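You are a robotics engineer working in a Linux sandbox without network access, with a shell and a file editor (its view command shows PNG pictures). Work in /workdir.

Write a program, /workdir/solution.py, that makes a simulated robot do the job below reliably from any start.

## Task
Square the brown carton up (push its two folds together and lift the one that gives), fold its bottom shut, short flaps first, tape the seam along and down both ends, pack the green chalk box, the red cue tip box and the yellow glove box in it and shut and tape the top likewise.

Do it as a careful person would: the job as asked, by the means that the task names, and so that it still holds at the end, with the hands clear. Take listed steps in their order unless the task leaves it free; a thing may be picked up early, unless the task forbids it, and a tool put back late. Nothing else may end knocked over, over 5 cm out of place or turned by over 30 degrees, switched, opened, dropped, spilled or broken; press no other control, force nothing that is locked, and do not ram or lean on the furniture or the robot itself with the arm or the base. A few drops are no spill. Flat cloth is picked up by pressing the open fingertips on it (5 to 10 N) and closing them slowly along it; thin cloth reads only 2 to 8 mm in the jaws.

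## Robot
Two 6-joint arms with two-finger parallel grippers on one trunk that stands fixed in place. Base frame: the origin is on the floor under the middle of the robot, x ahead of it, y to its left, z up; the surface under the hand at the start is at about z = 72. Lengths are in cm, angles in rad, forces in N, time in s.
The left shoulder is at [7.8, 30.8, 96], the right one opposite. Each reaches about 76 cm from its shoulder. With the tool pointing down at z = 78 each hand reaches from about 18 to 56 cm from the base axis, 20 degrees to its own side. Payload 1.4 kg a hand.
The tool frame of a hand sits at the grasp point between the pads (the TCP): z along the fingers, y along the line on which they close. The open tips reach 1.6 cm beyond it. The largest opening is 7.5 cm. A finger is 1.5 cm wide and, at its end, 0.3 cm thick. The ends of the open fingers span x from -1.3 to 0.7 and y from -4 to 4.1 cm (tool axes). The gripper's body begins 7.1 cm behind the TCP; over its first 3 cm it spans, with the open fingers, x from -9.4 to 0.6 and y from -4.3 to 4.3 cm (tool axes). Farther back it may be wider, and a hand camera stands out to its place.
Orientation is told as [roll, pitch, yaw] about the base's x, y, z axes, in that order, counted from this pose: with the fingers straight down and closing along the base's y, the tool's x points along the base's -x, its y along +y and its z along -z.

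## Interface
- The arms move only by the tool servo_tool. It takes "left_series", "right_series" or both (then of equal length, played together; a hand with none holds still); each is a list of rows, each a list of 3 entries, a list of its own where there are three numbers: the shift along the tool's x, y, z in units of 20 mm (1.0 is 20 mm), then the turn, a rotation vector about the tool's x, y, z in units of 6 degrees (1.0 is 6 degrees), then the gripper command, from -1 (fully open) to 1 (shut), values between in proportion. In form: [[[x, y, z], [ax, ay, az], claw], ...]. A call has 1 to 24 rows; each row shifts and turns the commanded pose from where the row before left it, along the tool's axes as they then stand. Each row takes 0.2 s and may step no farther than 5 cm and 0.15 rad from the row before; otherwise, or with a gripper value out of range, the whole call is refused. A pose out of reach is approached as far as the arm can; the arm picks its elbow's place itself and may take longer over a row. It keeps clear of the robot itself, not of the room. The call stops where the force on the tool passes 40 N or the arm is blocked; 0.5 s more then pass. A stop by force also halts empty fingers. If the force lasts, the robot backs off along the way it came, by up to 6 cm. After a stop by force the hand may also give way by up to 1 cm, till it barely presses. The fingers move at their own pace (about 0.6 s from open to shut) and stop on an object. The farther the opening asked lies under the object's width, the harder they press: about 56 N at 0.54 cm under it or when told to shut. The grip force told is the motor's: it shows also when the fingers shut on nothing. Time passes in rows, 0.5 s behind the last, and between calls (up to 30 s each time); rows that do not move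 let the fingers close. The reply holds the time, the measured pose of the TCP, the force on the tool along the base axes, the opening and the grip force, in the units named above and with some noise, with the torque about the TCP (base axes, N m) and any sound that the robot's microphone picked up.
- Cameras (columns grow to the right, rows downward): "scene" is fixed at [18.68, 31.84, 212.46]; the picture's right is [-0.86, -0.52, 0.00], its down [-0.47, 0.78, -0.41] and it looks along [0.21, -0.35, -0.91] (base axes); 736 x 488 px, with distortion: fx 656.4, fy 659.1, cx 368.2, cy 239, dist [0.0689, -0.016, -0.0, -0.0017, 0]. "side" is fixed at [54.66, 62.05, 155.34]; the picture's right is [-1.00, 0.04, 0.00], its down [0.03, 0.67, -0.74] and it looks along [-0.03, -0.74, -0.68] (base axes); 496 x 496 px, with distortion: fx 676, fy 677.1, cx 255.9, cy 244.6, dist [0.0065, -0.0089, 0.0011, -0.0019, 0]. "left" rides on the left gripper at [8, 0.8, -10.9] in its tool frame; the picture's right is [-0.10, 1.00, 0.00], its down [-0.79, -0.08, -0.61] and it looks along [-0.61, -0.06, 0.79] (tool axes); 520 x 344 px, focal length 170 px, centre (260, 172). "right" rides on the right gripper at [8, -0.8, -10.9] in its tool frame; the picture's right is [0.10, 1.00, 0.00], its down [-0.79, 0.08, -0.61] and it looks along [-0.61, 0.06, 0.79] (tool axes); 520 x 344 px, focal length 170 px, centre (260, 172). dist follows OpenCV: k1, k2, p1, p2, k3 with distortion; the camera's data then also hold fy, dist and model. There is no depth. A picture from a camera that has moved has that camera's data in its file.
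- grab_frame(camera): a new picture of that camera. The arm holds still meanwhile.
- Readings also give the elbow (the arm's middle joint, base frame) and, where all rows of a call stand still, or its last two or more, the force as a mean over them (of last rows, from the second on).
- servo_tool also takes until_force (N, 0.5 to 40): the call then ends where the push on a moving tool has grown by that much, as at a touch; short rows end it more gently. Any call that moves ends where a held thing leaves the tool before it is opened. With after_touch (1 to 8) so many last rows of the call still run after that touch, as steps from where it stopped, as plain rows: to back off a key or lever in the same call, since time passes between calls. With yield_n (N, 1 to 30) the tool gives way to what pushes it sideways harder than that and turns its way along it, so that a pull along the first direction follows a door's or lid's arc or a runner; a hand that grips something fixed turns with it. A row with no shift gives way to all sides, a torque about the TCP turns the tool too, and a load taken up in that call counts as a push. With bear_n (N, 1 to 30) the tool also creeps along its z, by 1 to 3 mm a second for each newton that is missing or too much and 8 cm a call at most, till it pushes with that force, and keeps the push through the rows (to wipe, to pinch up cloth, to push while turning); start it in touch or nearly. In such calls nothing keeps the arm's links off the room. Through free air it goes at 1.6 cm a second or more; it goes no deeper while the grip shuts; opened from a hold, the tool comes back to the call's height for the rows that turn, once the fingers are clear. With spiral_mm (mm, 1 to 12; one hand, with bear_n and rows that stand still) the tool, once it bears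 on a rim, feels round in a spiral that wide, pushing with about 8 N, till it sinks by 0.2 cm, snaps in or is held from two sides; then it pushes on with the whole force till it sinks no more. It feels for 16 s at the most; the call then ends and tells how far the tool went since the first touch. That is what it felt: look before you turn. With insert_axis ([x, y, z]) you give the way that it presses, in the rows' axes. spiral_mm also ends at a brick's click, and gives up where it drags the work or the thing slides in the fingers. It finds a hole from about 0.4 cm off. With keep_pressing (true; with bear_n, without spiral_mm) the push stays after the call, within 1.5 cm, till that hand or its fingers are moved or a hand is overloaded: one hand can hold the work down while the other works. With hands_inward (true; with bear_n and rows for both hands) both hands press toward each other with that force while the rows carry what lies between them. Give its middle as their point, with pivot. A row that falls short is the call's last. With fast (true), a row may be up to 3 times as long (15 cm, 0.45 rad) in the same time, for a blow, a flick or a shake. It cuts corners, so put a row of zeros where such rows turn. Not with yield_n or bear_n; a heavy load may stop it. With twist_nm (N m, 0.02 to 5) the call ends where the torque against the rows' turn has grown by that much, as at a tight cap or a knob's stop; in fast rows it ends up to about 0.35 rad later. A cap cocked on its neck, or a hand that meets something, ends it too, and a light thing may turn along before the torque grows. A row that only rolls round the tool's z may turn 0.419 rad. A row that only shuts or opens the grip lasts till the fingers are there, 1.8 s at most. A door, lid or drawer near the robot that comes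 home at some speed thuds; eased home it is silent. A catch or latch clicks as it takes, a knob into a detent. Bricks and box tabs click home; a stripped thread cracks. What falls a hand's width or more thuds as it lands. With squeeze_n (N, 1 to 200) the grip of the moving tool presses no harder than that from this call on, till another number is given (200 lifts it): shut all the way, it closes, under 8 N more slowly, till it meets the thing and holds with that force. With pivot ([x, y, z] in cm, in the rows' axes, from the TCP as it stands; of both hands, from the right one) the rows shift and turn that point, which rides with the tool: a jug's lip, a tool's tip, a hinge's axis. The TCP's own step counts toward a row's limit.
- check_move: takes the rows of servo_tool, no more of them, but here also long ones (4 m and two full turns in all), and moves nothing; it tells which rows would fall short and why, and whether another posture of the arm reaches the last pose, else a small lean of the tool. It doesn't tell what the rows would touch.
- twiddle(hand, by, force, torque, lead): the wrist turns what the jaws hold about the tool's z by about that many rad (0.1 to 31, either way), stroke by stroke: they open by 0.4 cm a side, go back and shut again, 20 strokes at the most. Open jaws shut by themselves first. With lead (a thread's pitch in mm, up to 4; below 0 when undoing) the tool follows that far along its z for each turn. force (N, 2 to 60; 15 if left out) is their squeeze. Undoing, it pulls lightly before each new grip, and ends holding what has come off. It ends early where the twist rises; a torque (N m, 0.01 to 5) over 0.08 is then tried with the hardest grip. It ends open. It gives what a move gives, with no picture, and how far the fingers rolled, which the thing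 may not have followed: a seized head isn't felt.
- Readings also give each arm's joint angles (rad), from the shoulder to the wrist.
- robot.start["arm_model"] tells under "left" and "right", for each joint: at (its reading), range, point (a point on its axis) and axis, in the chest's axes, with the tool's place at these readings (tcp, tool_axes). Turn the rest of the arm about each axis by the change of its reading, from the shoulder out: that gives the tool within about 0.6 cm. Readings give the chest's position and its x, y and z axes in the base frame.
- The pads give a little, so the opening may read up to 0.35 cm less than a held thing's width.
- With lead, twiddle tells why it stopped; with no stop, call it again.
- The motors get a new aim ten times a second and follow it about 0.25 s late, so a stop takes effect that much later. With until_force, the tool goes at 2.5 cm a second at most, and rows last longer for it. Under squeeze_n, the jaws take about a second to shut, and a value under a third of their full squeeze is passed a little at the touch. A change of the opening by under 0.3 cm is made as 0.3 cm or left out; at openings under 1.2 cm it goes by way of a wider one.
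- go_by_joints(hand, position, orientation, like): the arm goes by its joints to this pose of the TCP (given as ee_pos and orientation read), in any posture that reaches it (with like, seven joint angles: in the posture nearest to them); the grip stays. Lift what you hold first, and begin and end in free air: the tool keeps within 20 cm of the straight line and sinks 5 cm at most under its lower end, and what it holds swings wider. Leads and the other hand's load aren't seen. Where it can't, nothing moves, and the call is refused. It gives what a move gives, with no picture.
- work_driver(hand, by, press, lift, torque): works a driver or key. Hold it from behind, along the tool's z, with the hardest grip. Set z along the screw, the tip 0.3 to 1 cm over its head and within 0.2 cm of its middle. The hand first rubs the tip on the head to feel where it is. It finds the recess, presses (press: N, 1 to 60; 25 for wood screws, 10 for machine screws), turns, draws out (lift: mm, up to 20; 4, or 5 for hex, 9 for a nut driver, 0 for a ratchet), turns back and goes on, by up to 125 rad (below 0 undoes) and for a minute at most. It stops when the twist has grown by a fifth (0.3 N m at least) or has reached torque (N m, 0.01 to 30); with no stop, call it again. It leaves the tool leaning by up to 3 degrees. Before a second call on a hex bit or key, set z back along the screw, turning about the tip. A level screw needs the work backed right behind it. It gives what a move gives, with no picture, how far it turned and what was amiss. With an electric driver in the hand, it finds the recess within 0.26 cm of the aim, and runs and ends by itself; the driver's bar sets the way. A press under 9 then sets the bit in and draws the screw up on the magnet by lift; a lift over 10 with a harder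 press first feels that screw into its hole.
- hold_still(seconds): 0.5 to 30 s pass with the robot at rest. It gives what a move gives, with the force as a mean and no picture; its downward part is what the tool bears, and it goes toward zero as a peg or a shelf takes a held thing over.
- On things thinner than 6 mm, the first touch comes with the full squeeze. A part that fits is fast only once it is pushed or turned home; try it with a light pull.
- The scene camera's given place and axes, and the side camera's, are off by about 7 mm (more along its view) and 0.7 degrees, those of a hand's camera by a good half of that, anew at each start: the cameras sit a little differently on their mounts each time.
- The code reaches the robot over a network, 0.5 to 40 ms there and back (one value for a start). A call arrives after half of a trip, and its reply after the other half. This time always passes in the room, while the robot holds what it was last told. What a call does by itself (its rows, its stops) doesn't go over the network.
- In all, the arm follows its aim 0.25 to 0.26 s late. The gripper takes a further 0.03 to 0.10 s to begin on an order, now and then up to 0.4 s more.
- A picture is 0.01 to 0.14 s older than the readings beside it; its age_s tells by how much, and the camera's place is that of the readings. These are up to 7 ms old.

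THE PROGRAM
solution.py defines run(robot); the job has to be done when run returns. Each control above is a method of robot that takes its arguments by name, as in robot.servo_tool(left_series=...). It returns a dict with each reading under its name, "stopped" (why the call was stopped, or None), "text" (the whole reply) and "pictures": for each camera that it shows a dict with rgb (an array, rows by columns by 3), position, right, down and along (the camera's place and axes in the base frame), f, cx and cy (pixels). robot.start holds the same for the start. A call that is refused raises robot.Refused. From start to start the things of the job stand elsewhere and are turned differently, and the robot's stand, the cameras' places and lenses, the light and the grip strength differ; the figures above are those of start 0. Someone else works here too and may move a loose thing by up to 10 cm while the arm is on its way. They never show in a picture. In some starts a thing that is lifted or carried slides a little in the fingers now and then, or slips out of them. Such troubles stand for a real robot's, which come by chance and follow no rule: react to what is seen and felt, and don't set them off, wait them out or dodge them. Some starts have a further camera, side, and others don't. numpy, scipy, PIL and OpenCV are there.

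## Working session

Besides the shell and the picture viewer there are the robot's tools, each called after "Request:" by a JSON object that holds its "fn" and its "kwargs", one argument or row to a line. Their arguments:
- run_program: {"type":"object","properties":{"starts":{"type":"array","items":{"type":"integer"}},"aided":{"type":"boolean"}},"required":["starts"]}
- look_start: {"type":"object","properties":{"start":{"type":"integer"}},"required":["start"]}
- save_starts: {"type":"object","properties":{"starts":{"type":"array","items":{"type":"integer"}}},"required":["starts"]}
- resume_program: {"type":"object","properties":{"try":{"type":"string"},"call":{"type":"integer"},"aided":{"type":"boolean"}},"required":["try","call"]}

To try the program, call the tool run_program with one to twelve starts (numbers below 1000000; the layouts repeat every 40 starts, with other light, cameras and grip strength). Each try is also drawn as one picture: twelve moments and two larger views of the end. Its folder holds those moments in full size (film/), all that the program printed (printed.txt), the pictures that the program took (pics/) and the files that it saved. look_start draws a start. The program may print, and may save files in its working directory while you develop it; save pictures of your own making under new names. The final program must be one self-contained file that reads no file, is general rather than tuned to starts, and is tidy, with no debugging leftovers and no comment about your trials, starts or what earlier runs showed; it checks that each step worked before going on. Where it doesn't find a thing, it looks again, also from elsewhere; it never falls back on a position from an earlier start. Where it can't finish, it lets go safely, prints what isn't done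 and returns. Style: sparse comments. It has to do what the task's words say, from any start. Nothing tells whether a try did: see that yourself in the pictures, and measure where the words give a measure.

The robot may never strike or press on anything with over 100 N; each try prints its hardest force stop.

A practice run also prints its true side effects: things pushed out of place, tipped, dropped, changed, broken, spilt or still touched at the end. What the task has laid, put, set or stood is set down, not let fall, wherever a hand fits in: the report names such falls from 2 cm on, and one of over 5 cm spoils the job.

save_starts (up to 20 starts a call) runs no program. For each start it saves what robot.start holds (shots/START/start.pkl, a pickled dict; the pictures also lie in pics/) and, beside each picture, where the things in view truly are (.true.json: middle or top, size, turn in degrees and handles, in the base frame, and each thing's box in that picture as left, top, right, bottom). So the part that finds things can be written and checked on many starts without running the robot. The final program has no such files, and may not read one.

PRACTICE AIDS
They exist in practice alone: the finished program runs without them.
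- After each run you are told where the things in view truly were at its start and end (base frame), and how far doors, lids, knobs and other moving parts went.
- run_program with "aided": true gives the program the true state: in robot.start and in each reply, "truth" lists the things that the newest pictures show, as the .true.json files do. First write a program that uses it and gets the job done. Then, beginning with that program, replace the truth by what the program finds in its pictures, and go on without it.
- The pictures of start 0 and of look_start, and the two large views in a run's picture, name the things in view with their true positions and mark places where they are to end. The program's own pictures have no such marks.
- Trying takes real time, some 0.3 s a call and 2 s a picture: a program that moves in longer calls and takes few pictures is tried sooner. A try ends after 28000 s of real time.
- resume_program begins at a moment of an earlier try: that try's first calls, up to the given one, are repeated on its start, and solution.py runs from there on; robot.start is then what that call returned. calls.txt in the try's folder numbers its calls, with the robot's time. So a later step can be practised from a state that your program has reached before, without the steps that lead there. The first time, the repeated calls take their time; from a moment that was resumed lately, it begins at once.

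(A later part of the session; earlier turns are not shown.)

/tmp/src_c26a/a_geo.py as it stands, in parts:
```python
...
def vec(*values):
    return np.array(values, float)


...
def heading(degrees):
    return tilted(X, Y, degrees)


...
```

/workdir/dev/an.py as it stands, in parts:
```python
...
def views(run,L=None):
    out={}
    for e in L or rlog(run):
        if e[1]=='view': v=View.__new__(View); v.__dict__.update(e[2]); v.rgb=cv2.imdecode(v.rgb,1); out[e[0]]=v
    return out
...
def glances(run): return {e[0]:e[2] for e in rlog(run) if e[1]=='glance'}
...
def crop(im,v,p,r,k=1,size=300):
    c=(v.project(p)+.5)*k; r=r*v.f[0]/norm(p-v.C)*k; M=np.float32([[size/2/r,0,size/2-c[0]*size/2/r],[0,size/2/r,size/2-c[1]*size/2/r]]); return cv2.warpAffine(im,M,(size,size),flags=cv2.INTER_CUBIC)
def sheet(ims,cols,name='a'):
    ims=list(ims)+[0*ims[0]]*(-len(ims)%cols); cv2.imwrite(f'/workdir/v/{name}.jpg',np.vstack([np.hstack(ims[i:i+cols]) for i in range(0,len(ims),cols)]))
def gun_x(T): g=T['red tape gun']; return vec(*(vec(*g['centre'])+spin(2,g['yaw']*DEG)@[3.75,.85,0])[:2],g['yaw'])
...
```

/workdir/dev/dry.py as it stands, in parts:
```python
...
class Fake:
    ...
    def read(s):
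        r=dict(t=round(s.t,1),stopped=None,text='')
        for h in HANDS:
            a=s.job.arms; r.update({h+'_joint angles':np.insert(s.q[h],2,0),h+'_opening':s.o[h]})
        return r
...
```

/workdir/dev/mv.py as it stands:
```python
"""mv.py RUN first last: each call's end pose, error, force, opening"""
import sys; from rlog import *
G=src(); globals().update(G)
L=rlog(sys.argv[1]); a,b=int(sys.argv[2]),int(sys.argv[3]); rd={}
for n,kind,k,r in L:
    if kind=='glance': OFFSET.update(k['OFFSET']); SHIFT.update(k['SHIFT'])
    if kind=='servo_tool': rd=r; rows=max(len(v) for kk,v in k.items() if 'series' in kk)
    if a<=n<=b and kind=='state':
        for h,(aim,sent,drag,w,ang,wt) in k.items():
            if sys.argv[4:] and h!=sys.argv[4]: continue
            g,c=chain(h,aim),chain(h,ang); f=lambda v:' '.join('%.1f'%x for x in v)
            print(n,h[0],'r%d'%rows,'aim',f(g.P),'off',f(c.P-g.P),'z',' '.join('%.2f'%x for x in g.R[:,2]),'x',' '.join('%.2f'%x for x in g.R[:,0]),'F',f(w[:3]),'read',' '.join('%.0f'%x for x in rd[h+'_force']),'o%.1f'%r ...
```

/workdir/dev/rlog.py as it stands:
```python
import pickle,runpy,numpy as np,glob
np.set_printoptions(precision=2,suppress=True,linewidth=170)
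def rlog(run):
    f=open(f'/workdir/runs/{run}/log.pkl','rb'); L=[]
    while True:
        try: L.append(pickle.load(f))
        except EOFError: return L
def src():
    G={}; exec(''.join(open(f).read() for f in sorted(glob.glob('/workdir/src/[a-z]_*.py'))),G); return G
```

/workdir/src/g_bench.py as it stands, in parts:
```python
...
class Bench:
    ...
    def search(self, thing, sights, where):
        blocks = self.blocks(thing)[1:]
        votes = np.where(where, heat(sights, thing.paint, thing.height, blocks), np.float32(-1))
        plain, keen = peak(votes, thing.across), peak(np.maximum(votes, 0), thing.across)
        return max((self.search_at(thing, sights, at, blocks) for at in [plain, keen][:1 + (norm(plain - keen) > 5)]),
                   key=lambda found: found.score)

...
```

```bash
cd /workdir && awk '/STEP 4/{f=1} f' runs/124_start254/trace.txt | grep -v "plan \|done " | cut -c1-170 | head -50; grep -n "^def " src/f_steps.py | tr '\n' ' ' | cut -c1-3000
```

```text
 290   596 STEP 4 taping its bottom
 296   609   see tape gun off1.2 [7.7 -39.1 -57.7] err [-0.6 0.2 2.3] z2.9 tilt0 f0.76/0.8 cpu1.2
 300   615   see tape gun None [7.7 -39.1 -57.7] err [-0.6 0.2 2.3] z2.9 tilt0 f0.33/0.5 cpu1.2
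 305   625   see tape gun off0.5 [7.9 -39.0 -58.4] err [-0.4 0.4 1.6] z2.9 tilt0 f0.81/1.3 cpu1.1
 306   632  ACT hauling
 315   646   see tape gun off5.3 [7.7 -39.2 -59.5] err [-0.4 0.3 2.5] z2.9 tilt0 f0.72/1.3 f0.72/1.3 cpu5.8
 319   658   see tape gun None [7.7 -39.2 -59.5] err [-0.4 0.3 2.5] z2.9 tilt0 f0.79/0.8 cpu1.1
 324   666   see tape gun off0.3 [7.6 -39.2 -58.9] err [-0.5 0.4 3.1] z2.9 tilt0 f0.74/1.2 cpu1.2
 325   673  ACT hauling
 335   693   see tape gun None [10.3 -45.3 -44.1] err [2.2 -5.8 17.9] z2.9 tilt0 f0.82/1.2 f0.82/1.2 cpu9.2
 340   709   see tape gun off9.5 [7.6 -39.4 -58.8] err [-0.5 0.2 3.2] z2.9 tilt0 f0.77/2.5 f0.77/2.5 cpu17.6
 344   732   see tape gun None [7.6 -39.4 -58.8] err [-0.5 0.2 3.2] z2.9 tilt0 f0.63/0.8 cpu1.1
 349   739   see tape gun off0.9 [7.8 -39.2 -60.6] err [-0.3 0.3 1.4] z2.9 tilt0 f0.80/1.3 cpu1.0
 350   746  ACT hauling
 359   765   see tape gun None [10.3 -45.2 -45.2] err [2.2 -5.7 16.8] z2.9 tilt0 f0.82/1.2 f0.83/1.2 cpu9.4
 364   782   see tape gun off9.2 [7.6 -39.4 -59.4] err [-0.5 0.1 2.6] z2.9 tilt0 f0.76/2.5 f0.76/2.5 cpu19.0
 368   806   see tape gun None [7.6 -39.4 -59.4] err [-0.5 0.1 2.6] z2.9 tilt0 f0.87/1.0 cpu1.2
 373   814   see tape gun off0.4 [7.6 -39.2 -58.7] err [-0.5 0.4 3.3] z2.9 tilt0 f0.74/1.2 cpu1.1
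 374   820  ACT hauling
 383   840   see tape gun None [10.2 -45.3 -44.0] err [2.1 -5.8 18.0] z2.9 tilt0 f0.83/1.2 f0.83/1.2 cpu9.2
 388   856   see tape gun off9.7 [7.7 -39.4 -59.6] err [-0.5 0.1 2.4] z2.9 tilt0 f0.77/2.5 f0.77/2.5 cpu18.8
 392   880   see tape gun None [7.7 -39.4 -59.6] err [-0.5 0.1 2.4] z2.9 tilt0 f0.90/0.9 cpu1.2
 397   888   see tape gun off0.2 [7.7 -39.2 -59.0] err [-0.4 0.3 3.0] z2.9 tilt0 f0.75/1.2 cpu1.2
 398   895  ACT hauling
 407   914   see tape gun None [10.3 -45.4 -44.2] err [2.2 -5.8 17.8] z2.9 tilt0 f0.82/1.2 f0.82/1.2 cpu9.7
 412   930   see tape gun off9.7 [7.6 -39.3 -59.1] err [-0.5 0.2 2.9] z2.9 tilt0 f0.78/2.5 f0.78/2.5 cpu18.4
 416   954   see tape gun None [7.6 -39.3 -59.1] err [-0.5 0.2 2.9] z2.9 tilt0 f0.68/0.8 cpu1.2
 421   962   see tape gun off0.8 [7.8 -39.1 -60.6] err [-0.3 0.4 1.4] z2.9 tilt0 f0.81/1.3 cpu1.1
 422   969  ACT hauling
 431   988   see tape gun None [10.3 -45.2 -45.2] err [2.2 -5.7 16.8] z2.9 tilt0 f0.84/1.2 f0.83/1.2 cpu9.6
 436  1004   see tape gun off9.2 [7.6 -39.4 -59.4] err [-0.5 0.1 2.6] z2.9 tilt0 f0.78/2.5 f0.78/2.5 cpu18.2
 440  1028   see tape gun None [7.6 -39.4 -59.4] err [-0.5 0.1 2.6] z2.9 tilt0 f0.86/0.9 cpu1.1
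 445  1036   see tape gun off0.6 [7.7 -39.2 -60.5] err [-0.4 0.3 1.5] z2.9 tilt0 f0.81/1.3 cpu1.1
 446  1042  ACT hauling
 455  1060   see tape gun None [10.2 -45.3 -45.1] err [1.5 -6.1 10.9] z2.9 tilt0 f0.83/1.2 f0.83/1.2 cpu9.5
 460  1077   see tape gun off8.2 [8.0 -39.0 -52.6] err [-0.7 0.1 3.4] z2.9 tilt0 f0.76/2.5 f0.95/1.5 cpu18.1
 460  1077  TROUBLE it does not get there @ until:2281 < until:2795 < move_gun:2537 < act:2566
 470  1114   see carton off0.2 [38.2 -3.1 145.7 -1.8 92.0 92.0 57.7 51.8] err [-0.1 0.1 -0.3 1.3 -2.6 -3.7 5.9 0.3] z12.6 tilt90 f0.94/2.9 cpu0.5
 477  1132   see tape gun None [8.0 -39.0 -52.6] err [-0.7 0.1 3.4] z2.9 tilt0 f0.96/0.4 cpu0.9
 482  1136   see tape gun None [8.0 -39.0 -52.6] err [-0.7 0.1 3.4] z2.9 tilt0 f0.96/0.9 f0.94/1.1 cpu9.5
 487  1153   see tape gun off1.1 [8.1 -38.6 -54.9] err [-0.6 0.5 1.1] z2.9 tilt0 f0.88/2.4 cpu2.8
 491  1161   see tape gun None [8.1 -38.6 -54.9] err [-0.6 0.5 1.1] z2.9 tilt0 f0.87/0.8 cpu1.0
 496  1168   see tape gun off0.4 [8.2 -38.8 -54.1] err [-0.5 0.3 1.9] z2.9 tilt0 f0.84/1.3 cpu1.0
 497  1174  ACT hauling
 506  1191   see tape gun off8.0 [8.1 -39.1 -52.8] err [-0.6 0.1 3.2] z2.9 tilt0 f0.88/1.2 f0.87/1.2 cpu9.0
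 510  1205   see tape gun None [8.1 -39.1 -52.8] err [-0.6 0.1 3.2] z2.9 tilt0 f0.93/0.8 cpu1.1
 515  1216   see tape gun off1.2 [8.3 -38.7 -55.1] err [-0.4 0.4 0.9] z2.9 tilt0 f0.79/1.4 cpu1.1
 516  1222  ACT hauling
 525  1239   see tape gun None [10.6 -46.2 -51.6] err [1.5 -7.3 -0.6] z2.9 tilt0 f0.89/1.2 f0.88/1.2 cpu9.1
 530  1254   see tape gun off8.2 [8.3 -38.8 -47.6] err [-0.8 0.1 3.4] z2.9 tilt0 f0.81/2.5 f0.91/1.5 cpu9.1
10:def lone(options, ready, act): 14:def better(plans): 18:def dragging(carton, goal, blocks): 43:def near_fold(carton, angle): 48:def strength(h, P, R, push): 53:def shoved(carton): 57:def squaring(flat, blocks, higher=0, squeeze=32): 135:def on_end_wall(carton, R, angle, gap): 142:def overfolding(carton, blocks): 173:def carry(arms, h, ways): 186:def standing_up(carton, goal, blocks, safe): 226:def shifting(carton, goal, blocks, safe): 262:def bend(arms, h, carton, k, at, first=0, backed=True): 280:def spreading(carton, blocks): 302:def over_end(carton, k, R, aside, angle, opening=7.5, gap=.2): 313:def folding_shorts(carton, blocks): 366:def folding_long(carton, k, blocks): 415:def taping(carton, blocks, slip=None): 503:def taking(gun, blocks): 522:def press_and_drag(arms, h, p, shift, force=7): 531:def astray(gun, poses, goal, blocks): 537:def nudging(gun, goal, blocks): 566:def trailing(gun, spots, shift): 573:def hauling(gun, goal, blocks): 596:def shoving(gun, goal, blocks): 615:def on_axle(carton, blocks, path, result): 661:def rolling(carton, blocks): 667:def hoisting(carton, goal, blocks): 676:def sliding(box, goal, blocks): 695:def grasps(box, flip, lean, offset): 701:def picking(options, h, box, p, R, then): 716:def lifting(box, goal, blocks): 733:def funnel(B, along, top): 740:def packing(carton, box, blocks): 765:def lowering(carton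, planned, box, h, ways): 
```

```bash
cd /workdir && sed -n 503,613p src/f_steps.py; grep -n "class Gun" -A32 src/e_things.py; grep -n "^GUN_PAINTS\|^ROLLER\|^HOLD\|^PLATE\|^UNDER_PLATE" -A3 src/*.py | cut -c1-220
```

```text
def taking(gun, blocks):
    R, P = gun.axes @ HOLD[1], gun.at + gun.axes @ HOLD[0]
    options = rate('right', [Stage(P + 7 * Z, R, blocks, 6.5), Stage(P + .6 * Z, R, blocks, 6.5), Stage(P, R, blocks[1:], 6.5),
                             Stage(P + 9 * Z, R, blocks + [PLATE], 2, 0 * Z, GUN_LOAD.balls)])

    def act(arms):
        arms.move(step=1.5, right=Way(P + 1.5 * Z))
        arms.move(step=.5, right=Way(P))
        if arms.pose('right')[0][2] > P[2] + 1.3:
            raise Trouble('a finger has come down on the gun')
        arms.grip('right', 0)
        if not 1.2 < arms.width('right') < 2.6:
            raise Trouble('the fingers have not closed on the handle')
        arms.load['right'] = GUN_LOAD._replace(thing=gun, origin=Way(P, R, 5))
        arms.move(step=1, right=Way(P + 9 * Z))

    return lone(options, {'right': Way(P + 7 * Z, R, 6.5)}, act)


def press_and_drag(arms, h, p, shift, force=7):
    arms.move(step=1, **{h: Way(p + .8 * Z)})
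    arms.move(step=.4, **{h: Way(p, force=-3 * Z)})
    if arms.pose(h)[0][2] < p[2] - 1.3:
        raise Trouble('the fingertip has missed what it was to press on')
    arms.move(step=.9, **{h: [Way(force=-force * Z), Way(force=force * (.45 * unit(shift) - Z)), Way(p + shift)]})
    arms.move(**{h: [Way(force=-5 * Z), Way(p + shift + .7 * Z, force=0 * Z), Way(p + shift + 3 * Z)]})


def astray(gun, poses, goal, blocks):
    """The cost of a way on which the gun meets things or does not come to the goal."""
    return (norm(gun.middle(poses[-1]) - gun.middle(goal), axis=1) / 2 + ((poses[-1][:, 2] - goal[2]) / 20) ** 2
            + 20 * gun.meeting(poses, blocks[1:], .5))


def nudging(gun, goal, blocks):
    """Two fingertips press on the roll and drag the gun toward a pose. It turns only while it slides, so they may make a detour."""
    courses = np.vstack([np.c_[np.transpose(combinations((1, .85, .7, .5, .25), (1, .6, .2))), np.zeros((15, 3))],
                         [[1, 1, *far * heading(a)] for a in (-90, -45, 0, 45) for far in (4, 7)]])
    way, out, lean, k = combinations(np.arange(0, 360, 22.5), (0, 3.3, -3.3), (-28, -14, 0, 14, 28), range(len(courses)))
    R = frame(tilted(-Z, heading(way), lean), x=heading(way))
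    press = tcp(out[:, None] * heading(way) + 5.4 * Z, R, -Z)
    change, detour = courses[k][:, [0, 0, 1]] * (goal - gun.x), courses[k, 2:]
    length = sum(norm(change[:, :2] / 2 + side * detour[:, :2], axis=1) for side in (1, -1))
    change[:, 2] = np.clip(change[:, 2], -4 * length, 4 * length)
    poses = [gun.x + u * change + (1 - abs(2 * u - 1)) * detour for u in np.linspace(0, 1, 5)]
    Q = [turn(Z, x[:, 2] - gun.x[2]) for x in poses]
    P, R = [x * [1, 1, 0] + TABLE * Z + apply(q, press) for x, q in zip(poses, Q)], [q @ R for q in Q]
    options = rate('right', [Stage(P[0] + 3 * Z, R[0], blocks + gun.blocks(), 6)]
                   + [Stage(P[k], R[k], blocks, 6, -8 * Z) for k in (0, 2, 4)],
                   astray(gun, poses, goal, blocks) + abs(out) / 3 + abs(lean) / 40 + norm(detour, axis=1) / 8, 1)
    ways = [Way(p[options.index[0]], r[options.index[0]]) for p, r in zip(P, R)]

    def act(arms):
        arms.move(step=1, right=Way(ways[0].p + Z))
        arms.move(step=.4, right=ways[0]._replace(force=-8 * Z))
        arms.move(step=.8, swing=.06, right=[b._replace(force=-8 * Z + 3 * (b.p - a.p) / max(norm(b.p - a.p), 1))
                                             for a, b in zip(ways, ways[1:])])
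        arms.move(right=[Way(force=-5 * Z), Way(ways[-1].p + Z, force=0 * Z), Way(ways[-1].p + 3 * Z)])
        return gun.but(poses[-1][options.index[0]])

    return lone(options, {'right': Way(ways[0].p + 3 * Z, ways[0].R, 6)}, act)


def trailing(gun, spots, shift):
    """Where spots of the gun are, and the poses to which it comes when a fingertip takes them along."""
    start, arm = gun.at + spots @ gun.axes.T, (spots - BALANCE) @ gun.axes.T * [1, 1, 0]
    yaw = gun.x[2] + np.cross(arm, shift)[:, 2] / ((arm * arm).sum(1) + 49) / DEG
    return start, np.c_[(start + shift - apply(spin(2, yaw * DEG), spots))[:, :2], yaw]


def hauling(gun, goal, blocks):
    """Where two have no room, one fingertip presses on the roller or the roll's rim; the gun trails it and turns as it must."""
    spots, R = np.vstack([ROLLER + 2.6 * Z, 4.2 * heading(np.arange(0, 360, 45)) + 5.4 * Z]), tacky(cone(-Z, (25, 35, 50), 12))
    k, way, far = combinations(range(len(spots)), np.arange(0, 360, 22.5), (3, 5, 8))
    shift = far[:, None] * heading(way)
    start, poses = trailing(gun, spots[k], shift)
    under = np.maximum(3 - (abs(poses[:, :2] - PLATE[0, :2]) - PLATE[1:3].sum(0)[:2]).max(1), 0) * (goal[0] > gun.x[0] + 4)
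    cost = astray(gun, [poses], goal, blocks) + 2 * under + 4
    rows = np.arange(len(k)).reshape(len(spots), -1)
    j, i = combinations(np.take_along_axis(rows, cost[rows].argsort(1)[:, :6], 1).ravel(), range(len(R)))
    R, P, shift, poses = R[i], tcp(start[j], R[i], -Z), shift[j], poses[j]
    options = rate('right', [Stage(P + 2.5 * Z, R, blocks), Stage(P + Z, R, blocks + gun.blocks(), 0, -8 * Z),
                             Stage(P + shift, R, blocks, 0, -8 * Z), Stage(P + shift + 2.5 * Z, R, blocks)],
                   cost[j] + 2 * R[:, 2, 2] + 4 * abs(R[:, 2, 0]), 1)
    i = options.index[0]

    def act(arms):
        press_and_drag(arms, 'right', P[i], shift[i], 10)
        return gun.but(poses[i])

    return lone(options, {'right': Way(P[i] + 2.5 * Z, R[i], 0)}, act)


def shoving(gun, goal, blocks):
    """A leaning fingertip pushes the roll by its side, and can so follow it to the plate's edge."""
    side, slant, far = combinations(np.r_[50:171:15, 225:286:15], (-20, 0, 20), (2, 3, 4.5, 6, 8))
    way, R = -heading(gun.x[2] + side + slant), cone(-Z, (20, 35, 50, 65), 12)
    start, poses = trailing(gun, 5.45 * heading(side) + 2.7 * Z, far[:, None] * way)
    cost = astray(gun, [poses], goal, blocks) + abs(slant) / 60 + 2.5
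    j, i = combinations(cost.argsort()[:30], range(len(R)))
    R, way, P = R[i], way[j], tcp(start[j], R[i], way[j])
    ready, end = P - 2.5 * way + Z, P + far[j, None] * way
    options = rate('right', [Stage(P - way, R, blocks + gun.blocks()), Stage(ready, R, blocks), Stage(end, R, blocks)], cost[j], 1)
    i = options.index[0]

    def act(arms):
        arms.move(step=.6, right=[Way(P[i] - way[i]), Way(P[i], force=3 * way[i]), Way(end[i]), Way(ready[i], force=0 * Z)])
        return gun.but(poses[j[i]])

    return lone(options, {'right': Way(ready[i], R[i], 0)}, act)

99:class Gun(Thing):
100-    """It lies on its side; its axes start under the roll's middle, with x toward the nose."""
101-    name, paint, spread, height, across, least = 'tape gun', 'roll', (1, 1, 5), 4, 10, .25
102-    turns = 0, -12, 12, -24, 24
103-
104-    @staticmethod
105-    def middle(x):
106-        return x[..., :2] + (spin(2, x[..., 2] * DEG) @ vec(-3.7, -.9, 0))[..., :2]
107-
108-    def near(self, x, far, turned):
109-        return norm(self.middle(self.x) - self.middle(x)) < far and abs(self.x[2] - x[2]) < turned
110-
111-    def parts(self):
112-        return [block(2.8 * Z, 5.4 * heading(a), 3.1 * heading(a + 90), 2.8 * Z) for a in (0, 60, 120)] + [
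113-            block(vec(7.4, -4.9, 2.9), 4.2 * X, 2.2 * Y, 2.9 * Z),
114-            block(vec(7, -1.4, 2.9), 5.6 * heading(-50), heading(40), 2.9 * Z), block(vec(-12.2, -2.6, 2.2), 6.9 * X, Y, 2.2 * Z)]
115-
116-    def rim(self):
117-        return np.vstack([5.4 * heading(np.arange(0, 360, 30)), np.linspace([-6, -2.6, 0], [-19.1, -2.6, 0], 5),
118-                          vec([0, 0, 0], [4.3, -6.5, 0], [7.8, -7, 0], [11.6, -7, 0], [11.6, -4.5, 0], [8.9, -2.3, 0], [6.5, .6, 0])])
119-
120-    def shape(self, x):
121-        return {paint: posed(x, pieces) for paint, pieces in GUN_PAINTS.items()}
122-
123-
124-class Carton(Thing):
125-    """Made of sheets, each given by its middle and two half edges."""
126-    name, paint, least, upright, taped = 'carton', 'brown', .55, False, False
127-
128-    def parts(self):
129-        return [block(m, a, b, .2 * unit(np.cross(a, b))) for m, a, b in zip(*(s[0] for s in self.sheets(self.x[None])))]
130-
131-    def shape(self, x):
src/a_geo.py:157:PLATE = block(vec(-5.3, 0, 82.6), 20 * X, 42 * Y, 2.3 * Z)
src/a_geo.py:158:UNDER_PLATE = grown(PLATE - np.outer((1, 0, 0, 0), 8 * Z), 1)
src/a_geo.py-159-MAST = block(vec(-5.3, 0, 135), 2 * X, 2 * Y, 50 * Z)
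src/a_geo.py-160-TRUNK = [PLATE, MAST] + [block(BASE[h] - 5.6 * Z, 3.3 * X, 3.3 * Y, 10 * Z) for h in HANDS]
src/a_geo.py-161-TOP = block(vec(0, 0, TABLE - 50), 300 * X, 300 * Y, 50 * Z)
--
src/e_things.py:92:ROLLER = vec(10.4, -5.9, 3)
src/e_things.py-93-STRIP = vec([[4.1, 3.5, .6], [4.1, 3.5, 5.3], [11.3, -5.1, 5.3], [11.3, -5.1, .6]])
src/e_things.py-94-NOSE = drum(ROLLER + 2.6 * Z, 1.3, 5.2)
src/e_things.py:95:GUN_PAINTS = {'roll': np.concatenate([drum(5.4 * Z, 5.45, 4.9), STRIP, NOSE[8:]]), 'dark': NOSE,
src/e_things.py-96-              'hub': np.concatenate([disc(5.45 * Z, 3.75), faces(vec(-13, -2.6, 2.9), vec(12, 1.9, 2.8))])}
src/e_things.py-97-
src/e_things.py-98-
--
src/f_steps.py:411:HOLD = vec(-9, -2.6, 2.3), frame(tilted(-Z, X, 20), x=X)
src/f_steps.py-412-GUN_LOAD = Load(4.6, (BALANCE - HOLD[0]) @ HOLD[1], np.c_[(GUN_BALLS[:, :3] - HOLD[0]) @ HOLD[1], GUN_BALLS[:, 3]])
src/f_steps.py-413-
src/f_steps.py-414-
```

```bash
cd /workdir && dev/py dev/mv.py 124_start230 380 386 right | cut -c1-220; dev/py dev/mv.py 124_start230 599 605 right | cut -c1-220; dev/py dev/mv.py 124_start254 325 331 right | cut -c1-220; grep -n "hauling\|shoving" runs/124_start235/trace.txt runs/123_*/trace.txt | grep ACT | head -20
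```

```text
380 r r18 aim 15.5 -51.4 81.7 off -0.3 0.1 0.1 z -0.24 -0.34 -0.91 x -0.87 0.50 0.04 F 0.0 0.0 0.0 read -1 -2 2 o0.0
381 r r2 aim 15.5 -51.4 80.0 off -0.1 0.0 0.1 z -0.24 -0.34 -0.91 x -0.87 0.50 0.04 F 0.0 0.0 0.0 read -1 -2 3 o0.0
382 r r2 aim 15.5 -51.4 79.2 off -0.1 -0.1 0.1 z -0.24 -0.34 -0.91 x -0.87 0.50 0.04 F 0.0 0.0 -3.0 read -1 -1 6 o0.0
383 r r14 aim 17.4 -56.0 79.2 off 2.2 -1.2 -0.9 z -0.24 -0.34 -0.91 x -0.87 0.50 0.04 F 1.7 -4.2 -10.0 read -3 4 2 o0.0
384 r r10 aim 17.4 -56.0 82.2 off 0.5 -0.2 0.2 z -0.24 -0.34 -0.91 x -0.87 0.50 0.04 F 0.0 0.0 0.0 read 2 2 -2 o0.0
386 r r17 aim 18.0 -60.3 91.8 off 0.0 0.1 0.1 z 0.50 0.00 -0.87 x -0.74 -0.51 -0.43 F 0.0 0.0 0.0 read 0 1 -3 o7.5
599 r r17 aim 19.2 -48.8 81.7 off -0.4 -0.0 0.3 z 0.00 -0.42 -0.91 x -1.00 -0.01 0.00 F 0.0 0.0 0.0 read -0 -2 3 o0.0
600 r r2 aim 19.2 -48.8 80.0 off -0.2 -0.0 0.2 z 0.00 -0.42 -0.91 x -1.00 -0.01 0.00 F 0.0 0.0 0.0 read 1 -2 4 o0.0
601 r r2 aim 19.2 -48.8 79.2 off -0.5 0.3 -0.1 z 0.00 -0.42 -0.91 x -1.00 -0.01 0.00 F 0.0 0.0 -3.0 read -1 -2 4 o0.0
602 r r17 aim 19.2 -56.8 79.2 off 0.2 -0.1 -0.2 z 0.00 -0.42 -0.91 x -1.00 -0.01 -0.00 F -0.0 -4.5 -10.0 read -2 6 7 o0.0
603 r r10 aim 19.2 -56.8 82.2 off 0.7 -0.3 0.3 z 0.00 -0.42 -0.91 x -1.00 -0.01 -0.00 F 0.0 0.0 0.0 read -0 1 -3 o0.0
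605 r r9 aim 20.4 -61.0 91.8 off 0.1 -0.3 0.4 z 0.50 0.00 -0.87 x -0.74 -0.51 -0.43 F 0.0 0.0 0.0 read 2 0 -3 o7.5
325 r r22 aim 8.3 -51.2 81.7 off 0.0 -0.2 0.1 z -0.40 -0.13 -0.91 x -0.04 0.99 -0.13 F 0.0 0.0 0.0 read 1 -1 3 o0.0
326 r r2 aim 8.3 -51.2 80.0 off -0.1 -0.0 0.2 z -0.40 -0.13 -0.91 x -0.04 0.99 -0.13 F 0.0 0.0 0.0 read 1 -0 3 o0.0
327 r r2 aim 8.3 -51.2 79.2 off -0.1 -0.2 0.3 z -0.40 -0.13 -0.91 x -0.04 0.99 -0.13 F 0.0 0.0 -3.0 read -0 -1 5 o0.0
328 r r18 aim 14.0 -56.8 79.2 off 2.5 -2.5 -1.3 z -0.40 -0.13 -0.91 x -0.04 0.99 -0.13 F 3.2 -3.2 -10.0 read -3 4 1 o0.0
329 r r10 aim 14.0 -56.8 82.2 off 0.4 0.0 0.0 z -0.40 -0.13 -0.91 x -0.04 0.99 -0.13 F 0.0 0.0 0.0 read -1 1 -2 o0.0
runs/124_start235/trace.txt:59: 240   496  ACT hauling
runs/124_start235/trace.txt:65: 254   525  ACT hauling
runs/124_start235/trace.txt:252: 784  1482  ACT shoving
runs/124_start235/trace.txt:257: 795  1507  ACT hauling
runs/124_start235/trace.txt:262: 808  1526  ACT hauling
runs/124_start235/trace.txt:267: 821  1546  ACT hauling
runs/124_start235/trace.txt:272: 834  1565  ACT hauling
```

```bash
cd /workdir && cat > /tmp/q19.py <<'EOF'
import glob,re,numpy as np
for f in sorted(glob.glob('/workdir/runs/*/trace.txt')):
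    L=open(f).read().split('\n'); last=None; out=[]; pend=None
    for l in L:
        m=re.search(r'(see|find) tape gun \S* ?\[(.*?)\] err \[(.*?)\]',l)
        if m:
            t=np.array(m[2].split(),float)-np.array(m[3].split(),float)
            if pend: out.append('%s%.0f/%+.0f'%(pend,np.hypot(*(t-last)[:2]),(t-last)[2])); pend=None
            last=t
        m=re.search(r'ACT (haul|shov)',l)
        if m and last is not None: pend=m[1][0]
    if out: print(f.split('/')[3],*out[:14])
EOF
dev/py /tmp/q19.py; ls runs/124_start230/pics | head -3
```

```text
103_start91 h0/+0 h0/+0 h0/+0 h0/+0
105_start100 h2/-25
105_start93 h5/-8
113_start133 h5/-61
113_start140 h5/-43
116_start150 h2/+3 h0/+1 h0/+1 h0/+1 h8/+0
116_start155 h1/+3 h5/-2 h0/+2 h1/-8
116_start173 h5/-43
119_start190 h0/+0 h0/+0 h0/+0 h0/+1 h0/+0 h2/-3 h3/-6 s8/-2
119_start195 h0/+0
119_start214 h3/+2 h8/+1 s7/-3 h1/+4 s3/-3 h1/+3 h1/+3 h2/-15
124_start230 h0/+2 h1/+6 h0/+0 h0/+0 h0/+4 h0/+2 h0/+0 h0/+2 h0/+1 h0/+1 h7/-13
124_start235 h3/-6 h4/-6 s7/+0 h0/+0 h0/+1 h0/+0 h0/+0
124_start254 h0/-2 h0/+0 h0/+0 h0/+0 h0/+0 h0/+0 h1/+6 h0/+0 h0/+5 h0/+0 h0/+0 h0/+0 h0/+0 h0/+0
000_left.json
000_left.png
000_right.json
```

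```bash
cd /workdir && grep -n "^def " dev/an.py | cut -c1-200; grep -n "def tacky" -A8 src/*.py; grep -n "^def tcp" -A10 src/a_geo.py; grep -n "^BALANCE\|^GUN_BALLS" -A2 src/*.py | cut -c1-200
```

```text
9:def ck(run,n):
12:def calls(run): return {e[0]:e for e in rlog(run) if e[1] not in('view','glance','state')}
13:def q(r,h): return np.delete(r[h+'_joint angles'],2)
14:def views(run,L=None):
19:def moves(run,a,b,hands=HANDS,frame_=None):
28:def glances(run): return {e[0]:e[2] for e in rlog(run) if e[1]=='glance'}
29:def flatframe(run,n):
31:def survey(run):
41:def draw(v,shape,x,col=(0,255,0),im=None,k=1):
45:def crop(im,v,p,r,k=1,size=300):
47:def sheet(ims,cols,name='a'):
49:def gun_x(T): g=T['red tape gun']; return vec(*(vec(*g['centre'])+spin(2,g['yaw']*DEG)@[3.75,.85,0])[:2],g['yaw'])
50:def acts(run,name):
56:def why(h,stages,cost=0,top=1):
67:def explain(f,G=None):
73:def showglance(run,n,r=20,size=330,true=True):
src/a_geo.py:100:def tacky(R, face=Z):
src/a_geo.py-101-    """Those orientations in which a fingertip bears on a face with its pad; leaning onto one of its edges, it slides."""
src/a_geo.py-102-    return R[abs(R[..., 0] @ face) < -.62 * R[..., 2] @ face]
src/a_geo.py-103-
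src/a_geo.py-104-
src/a_geo.py-105-def near(R, most):
src/a_geo.py-106-    """Orientations within so many degrees of R, and what share of that each is off."""
src/a_geo.py-107-    grid = np.transpose(combinations(*[np.linspace(-1, 1, 9)] * 3))
src/a_geo.py-108-    grid = grid[norm(grid, axis=1) <= 1]
274:def tcp(point, R, push=None):
275-    """The TCP that puts the fingertips at a point; with a push, the corner of them that leads."""
276-    if push is None:
277-        return point - R @ TIP
278-    lead = np.clip(4 * apply(np.swapaxes(R, -1, -2), unit(push)), -1, 1) * [.75, .3, 0]
279-    return point - apply(R, lead + TIP)
280-
281-
282-TIP_EDGES = np.array([[x, y * (.3 + .15 * up), 1.6 - up] for up in np.arange(0, 4, .15) for x in (.6, -.9 - up) for y in (1, -1)])
283-
284-
src/f_steps.py:408:BALANCE = vec(-2.5, -1.2, 2)
src/f_steps.py:409:GUN_BALLS = vec([10.4, -5.9, 2.9, 3.1], [6.2, -2.8, 2.9, 4], [-17.7, -2.6, 2.9, 2], [-12.7, -2.6, 2.9, 2],
src/f_steps.py-410-                *(np.r_[2.9 * Z + 2.9 * heading(a), 3.6] for a in range(0, 360, 60)))
src/f_steps.py-411-HOLD = vec(-9, -2.6, 2.3), frame(tilted(-Z, X, 20), x=X)
```

```bash
cd /workdir && sed -n 41,48p dev/an.py; sed -n 73,82p dev/an.py; cat > /tmp/q20.py <<'EOF'
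from an import *
ims=[]
for run,ns in (('124_start230',(379,398,407)),('124_start254',(305,319,324))):
    G=glances(run); V={v.n:v for v in views(run)} if isinstance(views(run),list) else views(run)
    for n in ns:
        g=G[n]; x=gun_x(g['T']); 
        v=[v for k,v in V.items() if n-3<=k<=n and v.camera=='right'][-1]
        ims.append(crop(v.rgb,v,vec(*x[:2],75)+4*heading(x[2]-25),14,1,420))
sheet(ims,3)
EOF
dev/py /tmp/q20.py
```

```text
def draw(v,shape,x,col=(0,255,0),im=None,k=1):
    im=cv2.resize(v.rgb[...,::-1],None,fx=k,fy=k,interpolation=cv2.INTER_CUBIC) if im is None else im
    for paint,pol in shape(vec(*x)[None]).items(): cv2.polylines(im,np.int32((v.project(pol[0])+.5)*k*16-8),True,col,1,cv2.LINE_AA,4)
    return im
def crop(im,v,p,r,k=1,size=300):
    c=(v.project(p)+.5)*k; r=r*v.f[0]/norm(p-v.C)*k; M=np.float32([[size/2/r,0,size/2-c[0]*size/2/r],[0,size/2/r,size/2-c[1]*size/2/r]]); return cv2.warpAffine(im,M,(size,size),flags=cv2.INTER_CUBIC)
def sheet(ims,cols,name='a'):
    ims=list(ims)+[0*ims[0]]*(-len(ims)%cols); cv2.imwrite(f'/workdir/v/{name}.jpg',np.vstack([np.hstack(ims[i:i+cols]) for i in range(0,len(ims),cols)]))
def showglance(run,n,r=20,size=330,true=True):
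    ck(run,n); L=rlog(run); V=views(run,L); g=[e[2] for e in L if e[1]=='glance' and e[0]==n][-1]; th=GG[g['cls']].__new__(GG[g['cls']]); th.__dict__.update(g['d']); ims=[]; S=[]
    for k in sorted(k for k in V if k<=n)[-3:]:
        v=V[k]; s=Sight(v,g['white'][v.camera]); S.append(s); p=th.at+th.height*Z
        ims.append(crop(draw(v,th.shape,th.x,k=2),v,p,r,2,size)); m=s.map(th.paint,g['blocks'][1:],norm(p-v.C)); ims.append(crop(cv2.cvtColor(np.uint8(127+127*m),cv2.COLOR_GRAY2BGR),v,p,r,1,size))
    return th,g,S,ims
```

View /workdir/v/a.jpg

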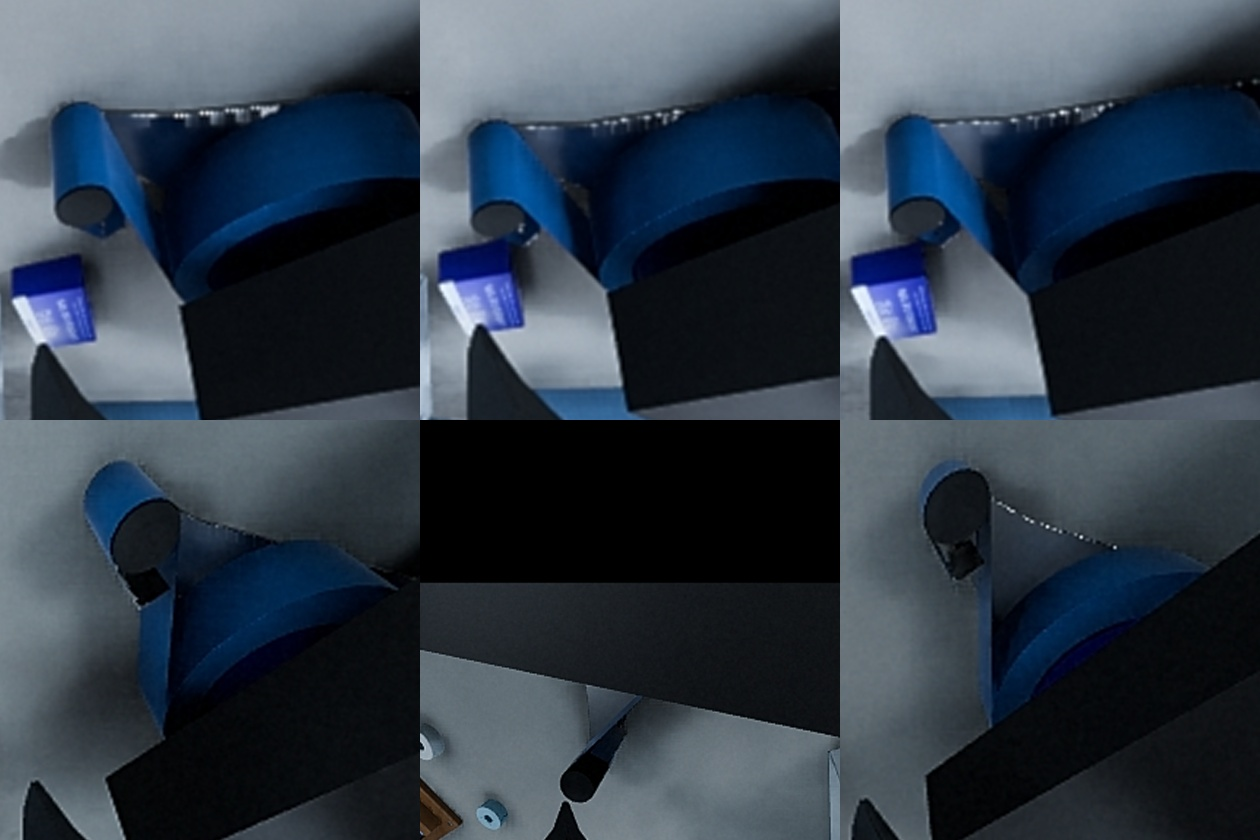

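```bash
cd /workdir && sed -n 1,30p dev/an.py | cut -c1-200; sed -n 50,55p dev/an.py; cat dev/mv.py | cut -c1-260; grep -n "^TIP\b\|^TIP " src/a_geo.py; grep -n "class View" -A42 src/c_see.py
```

```text
import sys,os,pickle,glob,re; sys.path.insert(0,'/workdir/dev')
os.environ['OMP_NUM_THREADS']=os.environ['OPENBLAS_NUM_THREADS']='1'
from rlog import src,rlog
import numpy as np
GG=src(); globals().update(GG)
np.set_printoptions(precision=2,suppress=True,linewidth=190)
class Loader(pickle.Unpickler):
    def persistent_load(s,k): return None if k=='robot' else GG[k]
def ck(run,n):
    f=[f for f in sorted(glob.glob(f'/workdir/runs/{run}/ck*.pkl')) if int(f[-8:-4])<=n][-1]
    d=Loader(open(f,'rb')).load(); OFFSET.update(d['OFFSET']); SHIFT.update(d['SHIFT']); return d
def calls(run): return {e[0]:e for e in rlog(run) if e[1] not in('view','glance','state')}
def q(r,h): return np.delete(r[h+'_joint angles'],2)
def views(run,L=None):
    out={}
    for e in L or rlog(run):
        if e[1]=='view': v=View.__new__(View); v.__dict__.update(e[2]); v.rgb=cv2.imdecode(v.rgb,1); out[e[0]]=v
    return out
def moves(run,a,b,hands=HANDS,frame_=None):
    """tip positions after calls a..b in a frame (origin, axes)"""
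    ck(run,a); C=calls(run); o,A=frame_ or (0*Z,np.eye(3))
    for n in range(a,b+1):
        if n in C and 'left_joint angles' in C[n][3]:
            r=C[n][3]; s=''
            for h in hands: c=chain(h,q(r,h)+OFFSET[h]); s+=' %s tip%s F%s w%.1f'%(h[0],(c.P+c.R@TIP-o)@A,np.round(vec(*r[h+'_force'])@A),r[h+'_opening'])
            print(n,'%.0f'%r['t'],s)
    for h in hands: print(h,'z',c.R[:,2]@A if h==hands[-1] else chain(h,q(r,h)+OFFSET[h]).R[:,2]@A,'x',chain(h,q(r,h)+OFFSET[h]).R[:,0]@A)
def glances(run): return {e[0]:e[2] for e in rlog(run) if e[1]=='glance'}
def flatframe(run,n):
    f=glances(run)[n]['T']['brown carton']; return vec(*f['centre'][:2],72),spin(2,f['yaw']*DEG)
def acts(run,name):
    out=[]
    for l in open(f'/workdir/runs/{run}/trace.txt'):
        if ' ACT '+name in l: out.append([int(l.split()[0])])
        elif out and len(out[-1])==1 and (' done ' in l or 'TROUBLE' in l): out[-1]+=[int(l.split()[0]),l.strip()[11:50]]
    return out
"""mv.py RUN first last: each call's end pose, error, force, opening"""
import sys; from rlog import *
G=src(); globals().update(G)
L=rlog(sys.argv[1]); a,b=int(sys.argv[2]),int(sys.argv[3]); rd={}
for n,kind,k,r in L:
    if kind=='glance': OFFSET.update(k['OFFSET']); SHIFT.update(k['SHIFT'])
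    if kind=='servo_tool': rd=r; rows=max(len(v) for kk,v in k.items() if 'series' in kk)
    if a<=n<=b and kind=='state':
        for h,(aim,sent,drag,w,ang,wt) in k.items():
            if sys.argv[4:] and h!=sys.argv[4]: continue
            g,c=chain(h,aim),chain(h,ang); f=lambda v:' '.join('%.1f'%x for x in v)
            print(n,h[0],'r%d'%rows,'aim',f(g.P),'off',f(c.P-g.P),'z',' '.join('%.2f'%x for x in g.R[:,2]),'x',' '.join('%.2f'%x for x in g.R[:,0]),'F',f(w[:3]),'read',' '.join('%.0f'%x for x in rd[h+'_force']),'o%.1f'%rd[h+'_opening'])
156:TIP = vec(-.1, 0, 1.6)
7:class View:
8-    """A picture and the place of its camera."""
9-
10-    def __init__(self, camera, picture):
11-        self.camera, self.rgb, self.C = camera, picture['rgb'], vec(*picture['position'])
12-        self.A = frame(vec(*picture['along']), x=vec(*picture['right']))
13-        self.f, self.centre = vec(picture['f'], picture.get('fy', picture['f'])), vec(picture['cx'], picture['cy']) - .5
14-        self.dist = vec(*picture.get('dist', [0] * 5))
15-        self.told = self.C, self.A
16-
17-    def project(self, points):
18-        local = (points - self.C) @ self.A
19-        flat = local[..., :2] / np.maximum(local[..., 2:], .5)
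20-        r = np.minimum((flat ** 2).sum(-1, keepdims=True), 1)
21-        flat = flat * (1 + r * (self.dist[0] + r * self.dist[1]) + 2 * flat @ self.dist[[3, 2], None]) + r * self.dist[[3, 2]]
22-        return np.clip(flat * self.f + self.centre, -8000, 8000)
23-
24-    def rays(self, pixels):
25-        flat = cv2.undistortPoints(((pixels - self.centre) / self.f).reshape(-1, 1, 2), np.eye(3), self.dist)[:, 0]
26-        return unit(np.c_[flat, np.ones(len(flat))])
27-
28-    def features(self):
29-        grey = cv2.resize(cv2.cvtColor(self.rgb, cv2.COLOR_RGB2GRAY), None, fx=2, fy=2, interpolation=cv2.INTER_CUBIC)
30-        mask = np.full(grey.shape, 255, np.uint8)
31-        if self.camera in HANDS:
32-            mask[280:, 220:820] = 0
33-        spots, looks = cv2.SIFT_create(2500, contrastThreshold=.012).detectAndCompute(grey, mask)
34-        small = [i for i, spot in enumerate(spots) if spot.size < 16]
35-        pixels = np.array([spots[i].pt for i in small]) / 2 - .375
36-        return self.rays(pixels), np.sqrt(looks / looks.sum(1, keepdims=True))[small]
37-
38-
39-def matches(views):
40-    """Spots seen in two views: both views' numbers, and the rays to the spot in their cameras' axes."""
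41-    features, found = [view.features() for view in views], []
42-    for i, (rays, looks) in enumerate(features):
43-        for j, (others, likes) in enumerate(features[:i]):
44-            alike = looks @ likes.T
45-            own, best = np.arange(len(rays)), alike.argmax(1)
46-            first, mutual = alike[own, best], alike.argmax(0)[best] == own
47-            alike[own, best] = 0
48-            good = np.nonzero(mutual & (1 - first < .6 * (1 - alike.max(1))))[0][:150]
49-            if len(good) >= 8:
```

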